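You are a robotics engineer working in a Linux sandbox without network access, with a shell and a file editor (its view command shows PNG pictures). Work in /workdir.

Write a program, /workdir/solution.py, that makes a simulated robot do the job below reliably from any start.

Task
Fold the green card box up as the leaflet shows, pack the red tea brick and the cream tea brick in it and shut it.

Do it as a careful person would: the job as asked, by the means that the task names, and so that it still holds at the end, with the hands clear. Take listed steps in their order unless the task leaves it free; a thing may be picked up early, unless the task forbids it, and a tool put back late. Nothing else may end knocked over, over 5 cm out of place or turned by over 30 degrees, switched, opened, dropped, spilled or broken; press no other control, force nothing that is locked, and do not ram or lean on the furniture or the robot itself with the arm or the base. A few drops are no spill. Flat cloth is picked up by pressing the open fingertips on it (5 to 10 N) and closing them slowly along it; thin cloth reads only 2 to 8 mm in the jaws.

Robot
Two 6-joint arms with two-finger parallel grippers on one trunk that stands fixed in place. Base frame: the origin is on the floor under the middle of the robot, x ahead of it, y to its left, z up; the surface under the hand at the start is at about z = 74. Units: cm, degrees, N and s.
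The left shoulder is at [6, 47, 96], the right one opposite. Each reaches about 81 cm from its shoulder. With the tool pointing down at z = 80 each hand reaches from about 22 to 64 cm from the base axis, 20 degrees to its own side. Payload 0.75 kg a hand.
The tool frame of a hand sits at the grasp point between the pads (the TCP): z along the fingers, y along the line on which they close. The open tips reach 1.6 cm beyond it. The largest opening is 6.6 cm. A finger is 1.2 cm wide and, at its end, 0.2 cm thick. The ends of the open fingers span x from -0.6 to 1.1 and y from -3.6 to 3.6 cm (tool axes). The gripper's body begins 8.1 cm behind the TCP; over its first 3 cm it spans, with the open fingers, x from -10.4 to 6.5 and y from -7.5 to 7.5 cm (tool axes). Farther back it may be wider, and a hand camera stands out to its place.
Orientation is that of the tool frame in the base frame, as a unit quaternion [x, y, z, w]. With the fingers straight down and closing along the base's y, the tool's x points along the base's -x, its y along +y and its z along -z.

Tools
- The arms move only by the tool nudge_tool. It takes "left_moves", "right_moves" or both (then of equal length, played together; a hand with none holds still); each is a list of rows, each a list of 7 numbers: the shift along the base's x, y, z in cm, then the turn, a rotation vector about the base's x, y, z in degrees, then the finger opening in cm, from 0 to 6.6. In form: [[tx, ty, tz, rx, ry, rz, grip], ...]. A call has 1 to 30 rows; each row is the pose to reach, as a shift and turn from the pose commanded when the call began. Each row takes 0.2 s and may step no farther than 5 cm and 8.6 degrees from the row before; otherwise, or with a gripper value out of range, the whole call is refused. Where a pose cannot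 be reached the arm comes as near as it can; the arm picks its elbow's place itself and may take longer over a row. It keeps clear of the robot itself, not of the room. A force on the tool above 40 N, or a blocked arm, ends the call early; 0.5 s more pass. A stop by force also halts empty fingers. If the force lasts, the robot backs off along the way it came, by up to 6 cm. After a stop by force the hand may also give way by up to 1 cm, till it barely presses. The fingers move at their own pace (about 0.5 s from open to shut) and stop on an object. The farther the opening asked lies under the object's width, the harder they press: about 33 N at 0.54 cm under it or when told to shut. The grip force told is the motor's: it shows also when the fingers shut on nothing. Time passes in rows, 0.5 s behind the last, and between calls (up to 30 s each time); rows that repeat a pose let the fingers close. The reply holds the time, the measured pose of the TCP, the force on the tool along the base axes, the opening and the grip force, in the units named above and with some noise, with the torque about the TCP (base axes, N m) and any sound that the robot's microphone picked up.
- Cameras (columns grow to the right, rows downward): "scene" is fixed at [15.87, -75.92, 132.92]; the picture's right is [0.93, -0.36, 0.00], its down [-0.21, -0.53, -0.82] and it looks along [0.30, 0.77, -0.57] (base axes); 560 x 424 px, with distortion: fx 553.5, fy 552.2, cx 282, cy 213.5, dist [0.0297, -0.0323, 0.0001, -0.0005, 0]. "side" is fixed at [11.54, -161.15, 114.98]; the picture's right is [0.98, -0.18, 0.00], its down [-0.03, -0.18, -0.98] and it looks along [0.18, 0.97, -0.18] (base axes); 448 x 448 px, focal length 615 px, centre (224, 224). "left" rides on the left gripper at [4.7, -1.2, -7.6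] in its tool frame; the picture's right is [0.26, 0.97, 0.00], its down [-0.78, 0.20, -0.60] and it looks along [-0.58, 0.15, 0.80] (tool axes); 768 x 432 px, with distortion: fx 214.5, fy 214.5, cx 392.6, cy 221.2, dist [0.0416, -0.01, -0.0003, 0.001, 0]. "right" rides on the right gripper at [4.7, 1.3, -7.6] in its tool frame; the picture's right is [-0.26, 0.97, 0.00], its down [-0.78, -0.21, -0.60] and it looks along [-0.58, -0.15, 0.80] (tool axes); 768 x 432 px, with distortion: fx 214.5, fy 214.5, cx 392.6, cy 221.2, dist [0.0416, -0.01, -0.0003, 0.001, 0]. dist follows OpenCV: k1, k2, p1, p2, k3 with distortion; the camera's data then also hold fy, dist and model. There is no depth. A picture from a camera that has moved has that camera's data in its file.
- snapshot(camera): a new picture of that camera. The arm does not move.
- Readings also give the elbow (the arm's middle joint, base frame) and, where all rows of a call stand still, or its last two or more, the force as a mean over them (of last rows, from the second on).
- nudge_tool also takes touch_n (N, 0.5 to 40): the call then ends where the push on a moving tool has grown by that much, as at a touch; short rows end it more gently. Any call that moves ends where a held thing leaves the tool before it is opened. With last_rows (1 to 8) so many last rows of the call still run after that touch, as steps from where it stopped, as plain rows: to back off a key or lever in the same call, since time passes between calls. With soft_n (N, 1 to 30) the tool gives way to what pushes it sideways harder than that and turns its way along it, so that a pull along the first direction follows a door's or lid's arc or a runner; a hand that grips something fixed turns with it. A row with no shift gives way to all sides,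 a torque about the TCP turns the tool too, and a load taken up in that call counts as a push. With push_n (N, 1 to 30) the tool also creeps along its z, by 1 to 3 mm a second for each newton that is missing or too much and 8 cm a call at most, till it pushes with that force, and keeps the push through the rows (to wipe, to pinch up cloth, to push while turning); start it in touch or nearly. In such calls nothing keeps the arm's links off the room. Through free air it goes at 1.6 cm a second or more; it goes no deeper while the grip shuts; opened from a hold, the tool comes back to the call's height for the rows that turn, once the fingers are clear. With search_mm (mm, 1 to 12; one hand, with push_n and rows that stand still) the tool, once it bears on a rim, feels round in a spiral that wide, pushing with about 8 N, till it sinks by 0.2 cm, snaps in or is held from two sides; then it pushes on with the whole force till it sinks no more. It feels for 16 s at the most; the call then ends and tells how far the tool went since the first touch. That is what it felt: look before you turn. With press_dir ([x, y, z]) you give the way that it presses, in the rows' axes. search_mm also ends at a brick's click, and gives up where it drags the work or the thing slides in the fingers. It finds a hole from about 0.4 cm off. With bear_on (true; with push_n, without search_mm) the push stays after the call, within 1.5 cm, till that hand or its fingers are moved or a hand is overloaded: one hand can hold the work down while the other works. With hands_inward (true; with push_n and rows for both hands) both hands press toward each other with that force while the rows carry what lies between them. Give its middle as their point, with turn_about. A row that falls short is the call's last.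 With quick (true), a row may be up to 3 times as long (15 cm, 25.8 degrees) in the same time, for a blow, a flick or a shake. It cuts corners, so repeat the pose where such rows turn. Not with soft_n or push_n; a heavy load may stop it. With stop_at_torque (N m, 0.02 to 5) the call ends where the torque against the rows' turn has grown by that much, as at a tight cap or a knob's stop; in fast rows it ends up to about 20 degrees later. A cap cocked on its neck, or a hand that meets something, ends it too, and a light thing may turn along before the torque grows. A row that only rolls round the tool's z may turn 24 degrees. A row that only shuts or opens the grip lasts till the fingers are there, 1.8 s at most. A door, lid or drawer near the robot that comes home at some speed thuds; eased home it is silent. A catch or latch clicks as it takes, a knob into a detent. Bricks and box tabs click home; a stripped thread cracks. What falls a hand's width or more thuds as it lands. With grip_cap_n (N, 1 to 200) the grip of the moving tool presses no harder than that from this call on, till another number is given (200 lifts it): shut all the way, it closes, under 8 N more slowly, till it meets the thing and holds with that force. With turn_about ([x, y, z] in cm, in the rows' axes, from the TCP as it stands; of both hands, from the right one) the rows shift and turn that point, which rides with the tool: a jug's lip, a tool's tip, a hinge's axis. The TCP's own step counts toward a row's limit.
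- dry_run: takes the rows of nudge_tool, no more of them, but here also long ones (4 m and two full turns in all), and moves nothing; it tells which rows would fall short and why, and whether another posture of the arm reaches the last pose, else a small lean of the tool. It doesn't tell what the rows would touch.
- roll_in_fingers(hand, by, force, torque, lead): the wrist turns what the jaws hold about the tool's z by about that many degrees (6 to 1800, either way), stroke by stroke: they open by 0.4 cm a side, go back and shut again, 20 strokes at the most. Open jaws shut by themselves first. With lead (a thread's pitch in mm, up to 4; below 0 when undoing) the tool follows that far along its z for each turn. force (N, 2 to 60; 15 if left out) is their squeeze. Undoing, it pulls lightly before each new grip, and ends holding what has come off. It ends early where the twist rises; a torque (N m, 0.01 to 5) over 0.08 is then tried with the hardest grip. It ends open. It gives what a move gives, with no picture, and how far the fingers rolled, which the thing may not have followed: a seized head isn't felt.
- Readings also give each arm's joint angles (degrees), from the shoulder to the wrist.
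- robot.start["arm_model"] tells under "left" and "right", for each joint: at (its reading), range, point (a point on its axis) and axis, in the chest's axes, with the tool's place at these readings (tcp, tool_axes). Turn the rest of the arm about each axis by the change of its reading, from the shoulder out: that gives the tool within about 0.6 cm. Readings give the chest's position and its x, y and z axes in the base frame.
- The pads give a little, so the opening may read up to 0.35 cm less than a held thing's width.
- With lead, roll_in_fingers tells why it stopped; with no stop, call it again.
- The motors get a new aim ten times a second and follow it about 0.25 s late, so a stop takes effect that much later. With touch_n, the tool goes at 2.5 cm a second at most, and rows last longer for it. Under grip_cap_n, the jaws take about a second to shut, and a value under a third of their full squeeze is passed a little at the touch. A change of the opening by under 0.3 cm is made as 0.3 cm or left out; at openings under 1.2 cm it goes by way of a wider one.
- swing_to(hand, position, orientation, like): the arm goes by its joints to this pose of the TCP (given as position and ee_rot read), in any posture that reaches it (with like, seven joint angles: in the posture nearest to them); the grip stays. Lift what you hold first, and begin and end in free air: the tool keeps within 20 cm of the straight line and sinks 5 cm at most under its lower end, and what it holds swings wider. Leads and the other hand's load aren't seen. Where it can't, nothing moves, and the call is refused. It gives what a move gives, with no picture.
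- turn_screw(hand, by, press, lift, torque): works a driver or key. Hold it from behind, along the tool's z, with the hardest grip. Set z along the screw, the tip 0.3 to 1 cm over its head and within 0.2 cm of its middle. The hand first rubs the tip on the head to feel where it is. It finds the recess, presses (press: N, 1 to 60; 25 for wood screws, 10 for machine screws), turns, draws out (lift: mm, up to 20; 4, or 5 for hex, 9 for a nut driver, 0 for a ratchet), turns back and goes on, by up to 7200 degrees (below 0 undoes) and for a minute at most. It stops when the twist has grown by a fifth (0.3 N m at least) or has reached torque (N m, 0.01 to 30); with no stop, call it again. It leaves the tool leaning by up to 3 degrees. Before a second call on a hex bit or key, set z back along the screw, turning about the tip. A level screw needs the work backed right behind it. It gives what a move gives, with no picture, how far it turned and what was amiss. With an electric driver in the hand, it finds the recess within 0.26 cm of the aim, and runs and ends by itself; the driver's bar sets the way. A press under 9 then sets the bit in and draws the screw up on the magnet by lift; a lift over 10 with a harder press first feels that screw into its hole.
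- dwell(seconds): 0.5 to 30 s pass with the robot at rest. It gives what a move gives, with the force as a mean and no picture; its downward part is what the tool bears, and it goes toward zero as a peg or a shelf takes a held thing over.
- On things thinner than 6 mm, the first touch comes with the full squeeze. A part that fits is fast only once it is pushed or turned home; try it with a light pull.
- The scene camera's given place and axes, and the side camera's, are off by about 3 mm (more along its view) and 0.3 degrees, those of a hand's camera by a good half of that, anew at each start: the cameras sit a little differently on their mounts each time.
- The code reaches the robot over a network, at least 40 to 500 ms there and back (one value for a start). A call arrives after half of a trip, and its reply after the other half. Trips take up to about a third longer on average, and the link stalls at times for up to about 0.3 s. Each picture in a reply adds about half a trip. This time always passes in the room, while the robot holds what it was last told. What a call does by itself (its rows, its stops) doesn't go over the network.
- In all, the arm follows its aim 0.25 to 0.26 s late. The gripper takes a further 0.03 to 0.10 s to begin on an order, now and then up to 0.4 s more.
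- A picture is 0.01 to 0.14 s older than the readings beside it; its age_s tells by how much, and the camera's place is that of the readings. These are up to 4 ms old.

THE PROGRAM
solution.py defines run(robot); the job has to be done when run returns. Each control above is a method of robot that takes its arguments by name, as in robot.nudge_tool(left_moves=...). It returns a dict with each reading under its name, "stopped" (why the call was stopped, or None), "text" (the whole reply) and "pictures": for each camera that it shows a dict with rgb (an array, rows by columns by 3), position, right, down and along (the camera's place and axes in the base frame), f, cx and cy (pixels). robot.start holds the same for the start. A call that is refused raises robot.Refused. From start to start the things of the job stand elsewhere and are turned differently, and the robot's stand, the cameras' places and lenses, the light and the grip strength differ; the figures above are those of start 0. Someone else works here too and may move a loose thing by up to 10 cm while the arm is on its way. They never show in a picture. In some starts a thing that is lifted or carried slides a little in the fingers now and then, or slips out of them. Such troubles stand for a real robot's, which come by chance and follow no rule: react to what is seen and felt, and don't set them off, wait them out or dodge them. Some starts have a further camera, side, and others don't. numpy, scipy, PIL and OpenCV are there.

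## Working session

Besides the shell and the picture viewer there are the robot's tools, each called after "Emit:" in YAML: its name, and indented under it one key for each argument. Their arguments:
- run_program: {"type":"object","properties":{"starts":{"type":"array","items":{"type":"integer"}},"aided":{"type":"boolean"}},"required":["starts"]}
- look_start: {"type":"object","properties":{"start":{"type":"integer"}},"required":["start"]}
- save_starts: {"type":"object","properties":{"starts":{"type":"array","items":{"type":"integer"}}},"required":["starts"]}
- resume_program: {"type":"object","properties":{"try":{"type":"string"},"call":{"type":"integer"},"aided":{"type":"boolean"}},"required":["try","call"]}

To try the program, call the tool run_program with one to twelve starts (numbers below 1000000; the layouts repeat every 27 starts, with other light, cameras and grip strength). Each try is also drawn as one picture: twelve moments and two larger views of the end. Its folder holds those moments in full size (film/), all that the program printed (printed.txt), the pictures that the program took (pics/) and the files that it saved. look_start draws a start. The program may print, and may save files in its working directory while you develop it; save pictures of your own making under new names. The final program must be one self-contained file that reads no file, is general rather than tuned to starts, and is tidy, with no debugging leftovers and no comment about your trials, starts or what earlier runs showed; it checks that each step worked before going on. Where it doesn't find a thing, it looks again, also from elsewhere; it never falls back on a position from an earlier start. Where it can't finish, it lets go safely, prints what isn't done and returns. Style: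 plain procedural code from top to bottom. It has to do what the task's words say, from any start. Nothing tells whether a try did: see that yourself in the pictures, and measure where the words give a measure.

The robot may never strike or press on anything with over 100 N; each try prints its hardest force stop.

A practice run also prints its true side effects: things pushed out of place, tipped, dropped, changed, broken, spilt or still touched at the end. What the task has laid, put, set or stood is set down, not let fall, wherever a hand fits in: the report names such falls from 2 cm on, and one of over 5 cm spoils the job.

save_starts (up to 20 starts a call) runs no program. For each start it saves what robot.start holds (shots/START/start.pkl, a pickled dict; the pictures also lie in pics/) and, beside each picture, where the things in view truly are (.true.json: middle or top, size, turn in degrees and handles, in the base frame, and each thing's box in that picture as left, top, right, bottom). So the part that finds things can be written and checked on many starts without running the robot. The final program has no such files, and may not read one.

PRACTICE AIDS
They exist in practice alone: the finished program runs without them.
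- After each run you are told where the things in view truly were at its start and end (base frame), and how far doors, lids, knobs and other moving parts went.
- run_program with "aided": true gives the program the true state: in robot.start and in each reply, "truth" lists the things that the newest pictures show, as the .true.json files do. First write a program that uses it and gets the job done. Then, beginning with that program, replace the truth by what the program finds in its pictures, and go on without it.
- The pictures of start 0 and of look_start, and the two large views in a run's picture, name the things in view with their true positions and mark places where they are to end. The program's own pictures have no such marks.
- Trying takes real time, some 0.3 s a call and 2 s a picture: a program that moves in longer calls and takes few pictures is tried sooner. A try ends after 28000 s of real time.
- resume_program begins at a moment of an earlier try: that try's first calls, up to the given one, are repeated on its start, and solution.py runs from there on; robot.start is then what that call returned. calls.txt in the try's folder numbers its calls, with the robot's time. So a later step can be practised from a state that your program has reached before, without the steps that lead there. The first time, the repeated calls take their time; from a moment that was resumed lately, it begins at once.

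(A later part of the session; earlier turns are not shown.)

Emit:
run_program:
  starts: [20,0]
  aided: true

```text
start 20: the program ran to its end; ended at 1412 s after 651 calls; force stops 3, the hardest at 47 N; side effects: none; picture: runs/072_start20/film.png
truly, at the start (base frame, cm): green card box middle [40.9, 8.6, 74.1], turned 14.0 degrees; tea brick middle [40.4, -22.4, 74.8], turned -54.0 degrees; green card box inside top [40.9, 8.8, 74.3], turned 14.0 degrees; tea brick middle [54.5, -25.3, 74.8], turned -113.0 degrees; green card box inner wall middle [44.2, -4.7, 74.1], turned to 0.0 degrees (shut 90.0, open 0.0); green card box left side middle [31.5, 6.4, 74.1], turned to 0.0 degrees (shut 90.0, open 0.0); green card box left front ear middle [33.7, -2.5, 74.1], turned to -0.0 degrees (shut 90.0, open 0.0); green card box wall top middle [43.6, -2.4, 74.1], turned to -0.0 degrees (shut 90.0, open 0.0); green card box left back ear middle [29.4, 15.0, 74.1], turned to 0.0 degrees (shut 90.0, open 0.0); green card box front wall middle [43.1, -0.1, 74.1], turned to -0.0 degrees (shut 90.0, open 0.0); green card box back wall middle [38.8, 17.4, 74.1], turned to -0.0 degrees (shut 90.0, open 0.0); green card box left lid wing middle [28.3, 23.8, 74.1], turned to 0.0 degrees (shut 90.0, open 0.0); green card box right front ear middle [52.5, 2.1, 74.1], turned to -0.0 degrees (shut 90.0, open 0.0); green card box lid middle [36.8, 25.6, 74.1], turned to 0.0 degrees (shut 90.0, open 0.0); green card box right side middle [50.4, 10.9, 74.1], turned to 0.0 degrees (shut 90.0, open 0.0); green card box right back ear middle [48.3, 19.6, 74.1], turned to 0.0 degrees (shut 90.0, open 0.0)
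truly, at the end (base frame, cm): green card box middle [45.1, 8.0, 74.1], turned 18.0 degrees; tea brick middle [40.4, -22.4, 74.8], turned -54.0 degrees; green card box inside top [45.1, 8.1, 74.3], turned 18.0 degrees; tea brick middle [54.5, -25.3, 74.8], turned -113.0 degrees; green card box lid flap middle [37.8, 30.1, 80.8], turned to 61.9 degrees (shut 90.0, open 0.0); green card box left lid wing middle [33.1, 21.6, 78.9], turned to 92.3 degrees (shut 90.0, open 0.0); green card box lid middle [39.8, 24.0, 77.3], turned to -0.6 degrees (shut 90.0, open 0.0); green card box right lid wing middle [46.6, 26.1, 78.9], turned to 95.0 degrees (shut 90.0, open 0.0); green card box left back ear middle [37.9, 12.6, 76.2], turned to 87.0 degrees (shut 90.0, open 0.0); green card box back wall middle [42.3, 16.4, 74.8], turned to 18.0 degrees (shut 90.0, open 0.0); green card box right back ear middle [48.1, 16.0, 76.2], turned to 86.7 degrees (shut 90.0, open 0.0); green card box left side middle [37.8, 5.5, 76.2], turned to 88.8 degrees (shut 90.0, open 0.0); green card box right side middle [52.4, 10.4, 76.2], turned to 88.8 degrees (shut 90.0, open 0.0); green card box wall top middle [47.2, 1.7, 78.3], turned to 86.0 degrees (shut 90.0, open 0.0); green card box left front ear middle [42.3, 0.1, 76.2], turned to 89.5 degrees (shut 90.0, open 0.0); green card box inner wall middle [47.1, 2.0, 76.3], turned to 93.0 degrees (shut 90.0, open 0.0)
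truly, parts that move: green card box inner wall turns from 90 (shut) to 0 (open) degrees: 0 at the start, 0 to 100.7 on the way, 93 at the end; green card box left side turns from 90 (shut) to 0 (open) degrees: 0 at the start, 0 to 139.6 on the way, 88.8 at the end; green card box left front ear turns from 90 (shut) to 0 (open) degrees: -0 at the start, -11.2 to 144.3 on the way, 89.5 at the end; green card box wall top turns from 90 (shut) to 0 (open) degrees: -0 at the start, -0.2 to 111 on the way, 86 at the end; green card box left back ear turns from 90 (shut) to 0 (open) degrees: 0 at the start, -11.2 to 147 on the way, 87 at the end; green card box front wall turns from 90 (shut) to 0 (open) degrees: -0 at the start, -2.5 to 91.2 on the way, 89.3 at the end; green card box back wall turns from 90 (shut) to 0 (open) degrees: -0 at the start, -0.4 to 18.7 on the way, 18 at the end; green card box left lid wing turns from 90 (shut) to 0 (open) degrees: 0 at the start, 0 to 154.5 on the way, 92.3 at the end
3 d(0.5,0.3,-0.0) front=89 top=83[86] inner=96[101] back=19 s+=89 fe+=90[82] be+=87 s-=89 fe-=90[85] be-=87 w-=92
#594 r ok 125/137 d(0.6,0.4,-0.0) front=89 top=83[86] inner=96[101] back=19 flap=62 s+=89 fe+=90[81] be+=87 s-=89 fe-=90[85] be-=87
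#600 l ok 133/149 unk top d(0.6,0.3,0.1) front=91 top=85 inner=96[101] flap=62 s+=89 fe+=90[81] be+=87 w+=95 s-=89 fe-=90[85] be-=87
#602 l ok 156/182 unk top d(0.7,0.3,0.2) front=91 top=85 inner=96[101] back=18 s+=89 fe+=90[81] be+=87 s-=89 fe-=90[85] be-=87 w-=92
#604 l ok 81/144 d(0.7,0.4,0.3) front=91 top=85 inner=96[101] back=18 s+=89 fe+=90[81] be+=87 w+=95 s-=89 fe-=90[85] be-=87
JAM 608 the back wall is not up stopped in row 3 (left hand): the force on the tool passed its limit at 46 N (the readings are from after the stop); the commanded pose is now the measured one
#616 l ok 115/157 unmet inner unk top d(0.6,0.3,0.2) front=89 top=85 inner=94[101] back=18 s+=89 fe+=90[81] be+=87 s-=89 fe-=90[85] be-=87 w-=92
#618 l ok 87/122 unmet inner unk top,inner d(0.6,0.3,0.1) front=89 top=85 inner=94[101] back=18 s+=89 fe+=90[81] be+=87 w+=95 s-=89 fe-=90[85] be-=87
#621 l ok 211/229 d(0.7,0.3,0.2) front=89 top=85 inner=94[103] back=18 s+=89 fe+=90[81] be+=87 s-=89 fe-=90[86] be-=87 w-=92
#624 r ok 164/177 d(0.6,0.4,-0.0) front=89 top=85 inner=94[103] back=18 flap=62 s+=89 fe+=90[81] be+=87 s-=89 fe-=90[85] be-=87 w-=92
#630 l ok 134/171 d(0.6,0.4,0.2) front=91 top=86 inner=94[104] flap=62 s+=89 fe+=90[81] be+=87 w+=95 s-=89 fe-=90[85] be-=87
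JAM 631 the back wall is not up stopped in row 7 (left hand): the force on the tool passed its limit at 45 N (the readings are from after the stop); the commanded pose is now the measured one
#639 l ok 105/148 unk top,inner d(0.6,0.3,0.4) front=89 top=86 inner=93[103] back=18 s+=89 fe+=90[81] be+=87 s-=89 fe-=90[85] be-=87 w-=92
#641 l ok 81/120 unk top,inner d(0.6,0.3,0.3) front=89 top=86 inner=93[103] back=18 s+=89 fe+=90[81] be+=87 w+=95 s-=89 fe-=90[85] be-=87
#644 l ok 196/215 unk top d(0.6,0.4,0.4) front=89 top=86 inner=93[104] back=18 s+=89 fe+=90[80] be+=87 s-=89 fe-=90[85] be-=87 w-=92
#647 l ok 105/165 unk top d(0.6,0.4,0.4) front=89 top=86 inner=93[104] back=18 s+=89 fe+=90[81] be+=87 w+=95[98] s-=89 fe-=90[85] be-=87
#650 l ok 195/226 unk top d(0.6,0.4,0.4) front=89 top=86 inner=93[104] back=18 s+=89 fe+=90[81] be+=87 s-=89 fe-=90[85] be-=87 w-=92
Stopped: the back wall is not up. Not done: raise the back wall, pack the red brick, pack the cream brick, shut the lid.

start 0: the program ran to its end; ended at 876 s after 451 calls; force stops 0; side effects: none; picture: runs/072_start0/film.png
truly, at the start (base frame, cm): green card box middle [45.2, 8.4, 74.1], turned 165.0 degrees; tea brick middle [38.1, -31.0, 74.8], turned -2.0 degrees; green card box inside top [45.1, 8.3, 74.3], turned 165.0 degrees; tea brick middle [57.0, -30.6, 74.8], turned 46.0 degrees; green card box right side middle [35.8, 11.0, 74.1], turned to 0.0 degrees (shut 90.0, open 0.0); green card box right front ear middle [38.3, 19.8, 74.1], turned to -0.0 degrees (shut 90.0, open 0.0); green card box right back ear middle [33.5, 2.4, 74.1], turned to 0.0 degrees (shut 90.0, open 0.0); green card box front wall middle [47.6, 17.1, 74.1], turned to -0.0 degrees (shut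 90.0, open 0.0); green card box back wall middle [42.8, -0.2, 74.1], turned to -0.0 degrees (shut 90.0, open 0.0); green card box wall top middle [48.2, 19.4, 74.1], turned to -0.0 degrees (shut 90.0, open 0.0); green card box inner wall middle [48.8, 21.7, 74.1], turned to 0.0 degrees (shut 90.0, open 0.0); green card box right lid wing middle [32.1, -6.3, 74.1], turned to 0.0 degrees (shut 90.0, open 0.0); green card box lid middle [40.6, -8.4, 74.1], turned to 0.0 degrees (shut 90.0, open 0.0); green card box left side middle [54.6, 5.8, 74.1], turned to 0.0 degrees (shut 90.0, open 0.0); green card box lid flap middle [38.5, -16.1, 74.1], turned to 0.0 degrees (shut 90.0, open 0.0); green card box left front ear middle [57.0, 14.7, 74.1], turned to -0.0 degrees (shut 90.0, open 0.0)
truly, at the end (base frame, cm): green card box middle [40.9, 4.9, 74.1], turned 37.0 degrees; tea brick middle [38.1, -31.0, 74.8], turned -2.0 degrees; green card box inside top [40.8, 5.0, 74.3], turned 37.0 degrees; tea brick middle [57.0, -30.6, 74.8], turned 46.0 degrees; green card box lid flap middle [25.6, 25.2, 74.4], turned to 0.0 degrees (shut 90.0, open 0.0); green card box right lid wing middle [37.3, 24.3, 74.3], turned to 0.1 degrees (shut 90.0, open 0.0); green card box lid middle [30.4, 18.8, 74.3], turned to 0.1 degrees (shut 90.0, open 0.0); green card box right back ear middle [41.3, 13.6, 76.5], turned to 87.1 degrees (shut 90.0, open 0.0); green card box left lid wing middle [23.3, 13.8, 74.3], turned to 0.1 degrees (shut 90.0, open 0.0); green card box back wall middle [35.5, 12.1, 74.2], turned to 0.7 degrees (shut 90.0, open 0.0); green card box left back ear middle [32.3, 6.8, 76.5], turned to 87.2 degrees (shut 90.0, open 0.0); green card box right side middle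 [47.2, 9.6, 76.2], turned to 82.8 degrees (shut 90.0, open 0.0); green card box left front ear middle [40.5, -3.8, 76.6], turned to 86.8 degrees (shut 90.0, open 0.0); green card box left side middle [34.5, 0.1, 76.2], turned to 80.5 degrees (shut 90.0, open 0.0); green card box inner wall middle [49.0, -6.0, 75.4], turned to 1.1 degrees (shut 90.0, open 0.0); green card box wall top middle [47.6, -4.2, 74.9], turned to 1.0 degrees (shut 90.0, open 0.0)
truly, parts that move: green card box right side turns from 90 (shut) to 0 (open) degrees: 0 at the start, 0 to 139.4 on the way, 82.8 at the end; green card box right front ear turns from 90 (shut) to 0 (open) degrees: -0 at the start, -10.8 to 146.1 on the way, 86.8 at the end; green card box right back ear turns from 90 (shut) to 0 (open) degrees: 0 at the start, -10.7 to 146.7 on the way, 87.1 at the end; green card box front wall turns from 90 (shut) to 0 (open) degrees: -0 at the start, -2.9 to 27.5 on the way, 9.9 at the end; green card box back wall turns from 90 (shut) to 0 (open) degrees: -0 at the start, -0.4 to 16.2 on the way, 0.7 at the end; green card box wall top turns from 90 (shut) to 0 (open) degrees: -0 at the start, -0.2 to 7.9 on the way, 1 at the end; green card box inner wall turns from 90 (shut) to 0 (open) degrees: 0 at the start, 0 to 6.7 on the way, 1.1 at the end; green card box right lid wing turns from 90 (shut) to 0 (open) degrees: 0 at the start, 0 to 0.1 on the way, 0.1 at the end
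=87[83] s-=81
#251 l ok 65/69 d(-0.6,0.4,-0.4) s+=83 fe+=87[83] s-=81
#258 ear back ear+ got 0.18->0.18 want 147 is 146
#265 l ok 100/120 d(-0.4,0.5,-0.2) s+=83 fe+=87[84] be+=87 s-=81
#271 l ok 215/272 d(-0.4,0.3,0.1) s+=83 fe+=87[84] be+=87 s-=81
#277 ear back ear- got 0.18->0.18 want 147 is 146
#284 l ok 142/165 d(-0.5,0.4,0.0) s+=83 fe+=87[84] be+=87 s-=81 be-=88
#292 r ok 78/94 d(-0.2,0.4,0.0) be+=87 s-=81 be-=88
#298 ear front ear- got 0.19->0.18 want 147 is 146
#305 r ok 151/210 d(-0.3,0.3,-0.0) fe+=87 be+=87 s-=81 fe-=87 be-=87
== mark make the front wall call 305
slide [ 42.7   13.83 -48.44] -> [ 40.   5. -55.] left side- (-1, 0)
#309 l ok 211/232 d(-0.3,0.3,-0.3) s+=83 fe+=87 be+=87 s-=81 fe-=87 be-=87
#317 l ok 209/238 d(-0.3,0.2,-0.3) s+=83 fe+=87 be+=87 s-=80 fe-=87 be-=87
#322 r ok 108/130 d(-0.2,0.2,0.2) s+=83 fe+=87[84] be+=87 fe-=87 be-=87
#332 lift is -0/0/0
#334 r ok 111/131 d(-0.2,0.3,-0.1) s+=83 fe+=87[84] be+=87 fe-=87 be-=87
#344 lift is -0/1/1
#346 r ok 106/131 d(-0.2,0.2,-0.2) s+=83 fe+=87[84] be+=87 fe-=87 be-=87
#356 lift is -0/1/1
#358 r ok 105/138 d(-0.2,0.3,0.1) front=-0[6] s+=83 fe+=87[84] be+=87 fe-=87 be-=87
#367 lift is 28/8/7 tilt 16
#369 r ok 92/117 d(-0.2,0.2,0.2) front=10 s+=83 fe+=87[84] be+=87 fe-=87 be-=87
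#377 r ok 84/110 d(-0.2,0.2,-0.0) front=10[12] s+=83 fe+=87 be+=87 fe-=87 be-=87
#383 lift is 10/1/1
#385 r ok 81/114 d(-0.2,0.2,-0.1) front=10[13] s+=83 fe+=87 be+=87 fe-=87 be-=87
#391 lift is 10/1/1
#393 r ok 86/113 d(-0.2,0.2,-0.1) front=10[13] s+=83 fe+=87 be+=87 fe-=87 be-=87
#399 lift is 10/1/1
#401 r ok 83/112 d(-0.2,0.2,-0.1) front=10[13] s+=83 fe+=87 be+=87 fe-=87 be-=87
#407 lift is 10/1/1
#409 r ok 84/112 d(-0.2,0.2,-0.2) front=10[13] s+=83 fe+=87 be+=87 fe-=87 be-=87
#417 r ok 85/112 d(-0.2,0.2,-0.1) front=10[13] s+=83 fe+=87 be+=87 fe-=87 be-=87 tilt (1, 74.2)
#423 lift is 10/1/1
#425 r ok 86/118 d(-0.2,0.2,-0.1) front=10[13] s+=83 fe+=87 be+=87 fe-=87 be-=87 tilt (1, 74.2)
#431 lift is 10/1/1
#433 r ok 89/120 d(-0.2,0.3,-0.0) front=10[13] s+=83 fe+=87 be+=87 fe-=87 be-=87 tilt (1, 74.2)
#439 lift is 10/1/1
#441 r ok 79/111 d(-0.2,0.2,-0.1) front=10[13] s+=83 fe+=87 be+=87 fe-=87 be-=87 tilt (1, 74.2)
#444 lift is 10/1/1
#446 r ok 83/117 d(-0.2,0.2,-0.1) front=10[13] s+=83 fe+=87 be+=87 fe-=87 be-=87 tilt (1, 74.2)
Stopped: the top of the front wall is not creased. Not done: make the front wall, fold the wings and the flap, raise the back wall, pack the red brick, pack the cream brick, shut the lid.
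```

```bash
cd /workdir && wc -l src/*.py && cat src/10_base.py src/20_arm.py
```

```text
   76 src/10_base.py
  198 src/20_arm.py
  131 src/30_box.py
  311 src/40_see.py
   91 src/42_find.py
   83 src/45_room.py
  175 src/50_moves.py
  175 src/60_fold.py
  101 src/62_ears.py
  135 src/65_carry.py
  200 src/70_front.py
  199 src/75_bricks.py
  182 src/80_lid.py
   26 src/90_run.py
 2083 total
"""Folds the green card box as the leaflet shows, packs the two tea bricks and shuts it.

Lengths are in cm, angles in degrees, forces in N.  Places on the box are given as (u, v, h):
u toward its front wall, v along that wall, h above the table.
"""
import contextlib
import itertools
import re

import cv2
import numpy as np
from scipy.ndimage import maximum_filter1d
from scipy.spatial.transform import Rotation

TABLE = 74.0
HANDS = ('left', 'right')
EX, EY, EZ = np.eye(3)
RAD = np.pi / 180

# What is known: box pose and crease angles, each arm's joint offsets, each camera's mounting error.
BOX = slice(0, 17)
OFFSET = {'left': slice(17, 23), 'right': slice(23, 29)}
MOUNT = {name: slice(29 + 6 * k, 35 + 6 * k) for k, name in enumerate(('left', 'right', 'scene', 'side'))}
X = np.zeros(53)
COV = np.zeros((53, 53))
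NOW = {}
ARM = {hand: {} for hand in HANDS}
BRICKS = {}  # colour: x, y and angle of a brick that lies on the table


class GiveUp(Exception):
    """A step that could not be done."""


class Jam(Exception):
    """A move that ended early."""


# ---------------------------------------------------------------- geometry

def unit(v):
    return np.asarray(v, float) / np.linalg.norm(v)


def turn(vector):
    return cv2.Rodrigues(np.asarray(vector, float) * RAD)[0]


def turn_of(M):
    return Rotation.from_matrix(M).as_rotvec() / RAD


def wrap(angle):
    return (angle + 180) % 360 - 180


def heading(angle):
    return np.array([np.cos(angle * RAD), np.sin(angle * RAD), 0.0])


def ray(angle):
    return heading(angle)[:2]


def axes(along, jaws):
    """Tool axes with the fingers along one direction, closing as near as can be along the other."""
    z = unit(along)
    y = unit(jaws - z * (jaws @ z))
    return np.column_stack([np.cross(y, z), y, z])


def leaning(azimuth, tilt, roll=0):
    """Fingers tilted from straight down toward an azimuth; at roll 0 the camera is on the low side."""
    return turn(EZ * azimuth) @ turn(-EY * tilt) @ np.diag([-1.0, 1, -1]) @ turn(EZ * roll)


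# ---------------------------------------------------------------- the arms

UPPER_ARM, FOREARM, HAND, ELBOW_SET = 30.59, 30.0, 20.0, 11.31
STIFFNESS = np.array([90, 310, 280, 75, 105, 23]) * RAD   # N m a degree
FRICTION = np.array([0.17, 0.75, 0.48, 0.08, 0.08, 0.25])  # degrees that a joint trails its command
JOINT_LOW = np.array([-170, -95, 20, -150, 12, -168])
JOINT_HIGH = np.array([170, 64, 160, 150, 120, 168])
WRIST_TO_TOOL = np.array([[0, 0, 1.0], [0, 1, 0], [-1, 0, 0]])


def joints(hand, p, M):
    """Joint angles for a tool pose; beyond reach they are those of the stretched arm."""
    w = p - HAND * M[:, 2] - ARM[hand]['shoulder']
    out, far = np.hypot(w[0], w[1]), min(np.linalg.norm(w), UPPER_ARM + FOREARM - 1e-3)
    waist = np.arctan2(w[1], w[0]) / RAD
    rise = np.arctan2(w[2], out) + np.arccos((UPPER_ARM ** 2 + far ** 2 - FOREARM ** 2) / (2 * UPPER_ARM * far))
    pitch = np.arctan2(w[2] - UPPER_ARM * np.sin(rise), out - UPPER_ARM * np.cos(rise)) / RAD
    shoulder = 90 - rise / RAD - ELBOW_SET
    N = (turn(EZ * waist) @ turn(-EY * pitch)).T @ M @ WRIST_TO_TOOL.T
    wrist = np.array([np.arctan2(N[1, 0], -N[2, 0]), np.arccos(np.clip(N[0, 0], -1, 1)), np.arctan2(N[0, 1], N[0, 2])])
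    return np.r_[waist, shoulder, 90 - pitch - shoulder, wrist / RAD]


def chain(hand, q):
    """Tool pose, and each joint's axis and a point on it."""
    shoulder = ARM[hand]['shoulder']
    A = turn(EZ * q[0])
    elbow = shoulder + UPPER_ARM * (A @ turn(EY * (q[1] + ELBOW_SET)))[:, 2]
    B = A @ turn(EY * (q[1] + q[2] - 90)) @ turn(EX * q[3])
    wrist = elbow + FOREARM * B[:, 0]
    M = B @ turn(EY * q[4]) @ turn(EX * q[5]) @ WRIST_TO_TOOL
    return (wrist + HAND * M[:, 2], M, np.array([EZ, A[:, 1], A[:, 1], B[:, 0], B[:, 1], M[:, 2]]),
            np.array([shoulder, shoulder, elbow, wrist, wrist, wrist]))


def margin(hand, way):
    """Degrees left to the nearest joint limit along a way through (place, axes, ...)."""
    q = np.unwrap([joints(hand, p, M) for p, M, *_ in way], period=360, axis=0)
    return min((q - JOINT_LOW).min(), (JOINT_HIGH - q).min())


def give(hand, q, force):
    """How far the joints yield when the pushing spot of the tool pushes with a force."""
    p, M, axis, point = chain(hand, q)
    return np.cross(axis, p + M @ ARM[hand]['spot'] - point) @ force / 100 / STIFFNESS


def sag(hand, q):
    _, M, _, point = chain(hand, q)
    out = (point[[2, 3]] - point[0]) @ heading(q[0])
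    hand_out = out[1] + 10 * M[:, 2] @ heading(q[0])
    return np.array([0, 0.018 * out[0] + 0.015 * hand_out, 0.018 * (hand_out - out[0]), 0, 0, 0])


def read_joints(hand):
    reply = NOW['reply']
    return joints(hand, np.array(reply[hand + '_position']), Rotation.from_quat(reply[hand + '_ee_rot']).as_matrix())


def tool(hand):
    """Where the tool truly is."""
    return chain(hand, read_joints(hand) + X[OFFSET[hand]])[:2]


def opening(hand):
    return NOW['reply'][hand + '_grip_width']


def forget_command(hand):
    """Takes up the pose where the arm stands as the one aimed at."""
    q = read_joints(hand)
    ARM[hand].update(aim=q, slack=np.zeros(6), trim=np.zeros(6), push=np.zeros(3),
                     command=chain(hand, q - sag(hand, q))[:2], unsure=np.diag([0.5] * 3 + [0.8] * 3) ** 2)


def recall_command(hand):
    """After a move through free air: corrects the copy kept of the commanded pose by where the arm came to."""
    arm = ARM[hand]
    (p, M), read = arm['command'], read_joints(hand)
    q = joints(hand, p, M)
    _, _, axis, point = chain(hand, q)
    change = np.linalg.inv(np.vstack([np.cross(axis, p - point).T * RAD, M.T @ axis.T]))
    noise = np.diag(0.25 + FRICTION * (1.3 - np.abs(arm['slack']))) ** 2
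    gain = arm['unsure'] @ change.T @ np.linalg.inv(change @ arm['unsure'] @ change.T + noise)
    step = gain @ wrap(read - q - sag(hand, read) + FRICTION * arm['slack'])
    arm['command'] = p + step[:3], M @ turn(step[3:])
    arm['unsure'] = arm['unsure'] - gain @ change @ arm['unsure'] + np.diag([0.02] * 3 + [0.04] * 3) ** 2


def command_for(hand, q, push):
    """The pose to command so that the arm, with its sag and friction, comes to q and pushes as asked."""
    arm = ARM[hand]
    load = give(hand, q, push)
    step = q - arm['aim'] + load - give(hand, q, arm['push'])
    arm['slack'] = np.clip(arm['slack'] + step / 0.06, -1, 1)
    arm['aim'], arm['push'] = q, push
    slack = np.where(arm['slack'] * load < -0.1, 0, arm['slack'])
    return chain(hand, q + load + arm['trim'] + FRICTION * slack - sag(hand, q))[:2]


def send(hand, poses, carrying=False, **options):
    """Plays a list of (place, axes, opening)."""
    arm = ARM[hand]
    while poses:
        p0, M0 = arm['command']
        rows = [[float(value) for value in (*(p - p0), *turn_of(M @ M0.T), np.clip(grip, 0, 6.6))]
                for p, M, grip in poses[:30]]
        reply = NOW['reply'] = NOW['robot'].nudge_tool(**{hand + '_moves': rows}, **options)
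        NOW['clicks'] += ''.join(re.findall('heard:.*', reply['text'])).count('click')
        p, M, arm['grip'] = poses[len(rows) - 1]
        arm['command'] = p, M
        lost = re.search(r'row (\d+).*left the tool', reply['stopped'] or '')
        if lost and not carrying:
            kept = {key: arm[key] for key in ('aim', 'slack', 'push')}
            forget_command(hand)
            arm.update(kept)
            poses = poses[min(int(lost[1]), len(poses) - 1):]
            poses = between((*arm['command'], poses[0][2]), poses[0], 4.8, 8.4) + poses[1:]
        elif reply['stopped'] or 'out of reach' in reply['text']:
            forget_command(hand)
            raise Jam(reply['stopped'] or 'out of reach')
        else:
            poses = poses[30:]


def between(a, b, pace, spin):
    """Evenly spaced (place, axes, opening) from just after a up to b."""
    rotation = turn_of(b[1] @ a[1].T)
    count = int(np.ceil(max(np.linalg.norm(b[0] - a[0]) / pace, np.linalg.norm(rotation) / spin, 1)))
    return [(a[0] + (b[0] - a[0]) * f, turn(rotation * f) @ a[1], a[2] + (b[2] - a[2]) * f)
            for f in np.arange(1, count + 1) / count]


def aimed(hand):
    """The true pose and the opening that were last aimed at."""
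    return (*chain(hand, ARM[hand]['aim'] + X[OFFSET[hand]])[:2], ARM[hand]['grip'])


def run_joints(hand, path, push=None, rest=1, **options):
    """Runs along a list of (true joint angles, opening) while the push goes over to the new one."""
    arm = ARM[hand]
    old, new = arm['push'], arm['push'] if push is None else np.asarray(push, float)
    poses = [(*arm['command'], arm['grip'])]
    for k, (q, grip) in enumerate(path):
        force = old + (new - old) * (k + 1) / len(path)
        poses += between(poses[-1], (*command_for(hand, q - X[OFFSET[hand]], force), grip), 4.8, 8.4)
    send(hand, poses[1:] + poses[-1:] * rest, **options)


def follow(hand, way, pace=1.5, spin=5.0, **options):
    """Runs in straight lines through true (place, axes, opening); None keeps the one before."""
    poses = [aimed(hand)]
    for stop in way:
        stop = [old if new is None else new for old, new in zip(poses[-1], stop)]
        lowest = min((stop[0] + stop[1] @ tip_of(side, max(stop[2], 0)))[2] for side in (1, -1))
        stop[0] = stop[0] + EZ * max(TABLE - 0.5 - lowest, 0)
        poses += between(poses[-1], stop, pace, spin)
    run_joints(hand, [(joints(hand, p, M), grip) for p, M, grip in poses[1:]], **options)


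def go(hand, p=None, M=None, grip=None, **options):
    follow(hand, [(p, M, grip)], **options)


def shift(hand, by, **options):
    go(hand, aimed(hand)[0] + by, **options)


def settle(hand, within=0.12, tries=3):
    """Corrects the command till the tool stands where it was aimed; each joint comes in again from the same side."""
    arm = ARM[hand]
    for _ in range(tries):
        goal, (p, M) = aimed(hand), tool(hand)
        error = wrap(arm['aim'] - read_joints(hand))
        if np.linalg.norm(goal[0] - p) < within and np.linalg.norm(turn_of(goal[1] @ M.T)) < 8 * within:
            return
        if np.abs(error).max() > 3:
            forget_command(hand)
            go(hand, *goal)
            continue
        arm['trim'] = np.clip(arm['trim'] + error, -2.5, 2.5)
        q, back = joints(hand, *goal[:2]), np.where(arm['slack'] < 0, 0.3, -0.3)
        run_joints(hand, [(q + back * f, goal[2]) for f in (1, 1, 0.5, 0)])


def begin(robot):
    start = robot.start
    NOW.update(robot=robot, reply=start, clicks=0, edge=(0, -np.inf), leaflet=(EX * 999, 0))
    BRICKS.clear()
    for hand in HANDS:
        ARM[hand].update(shoulder=np.array(start['chest position']) + start['arm_model'][hand]['point'][1], grip=6.6,
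                         spot=np.zeros(3))
        forget_command(hand)
    X[:] = 0
    COV[:] = np.diag(np.r_[np.full(17, 0.1), [0.7, 0.6, 0.7, 1.5, 1.0, 1.8] * 2,
                           ([0.17] * 3 + [0.18] * 3) * 2, ([0.4] * 3 + [0.3] * 3) * 2] ** 2)
```

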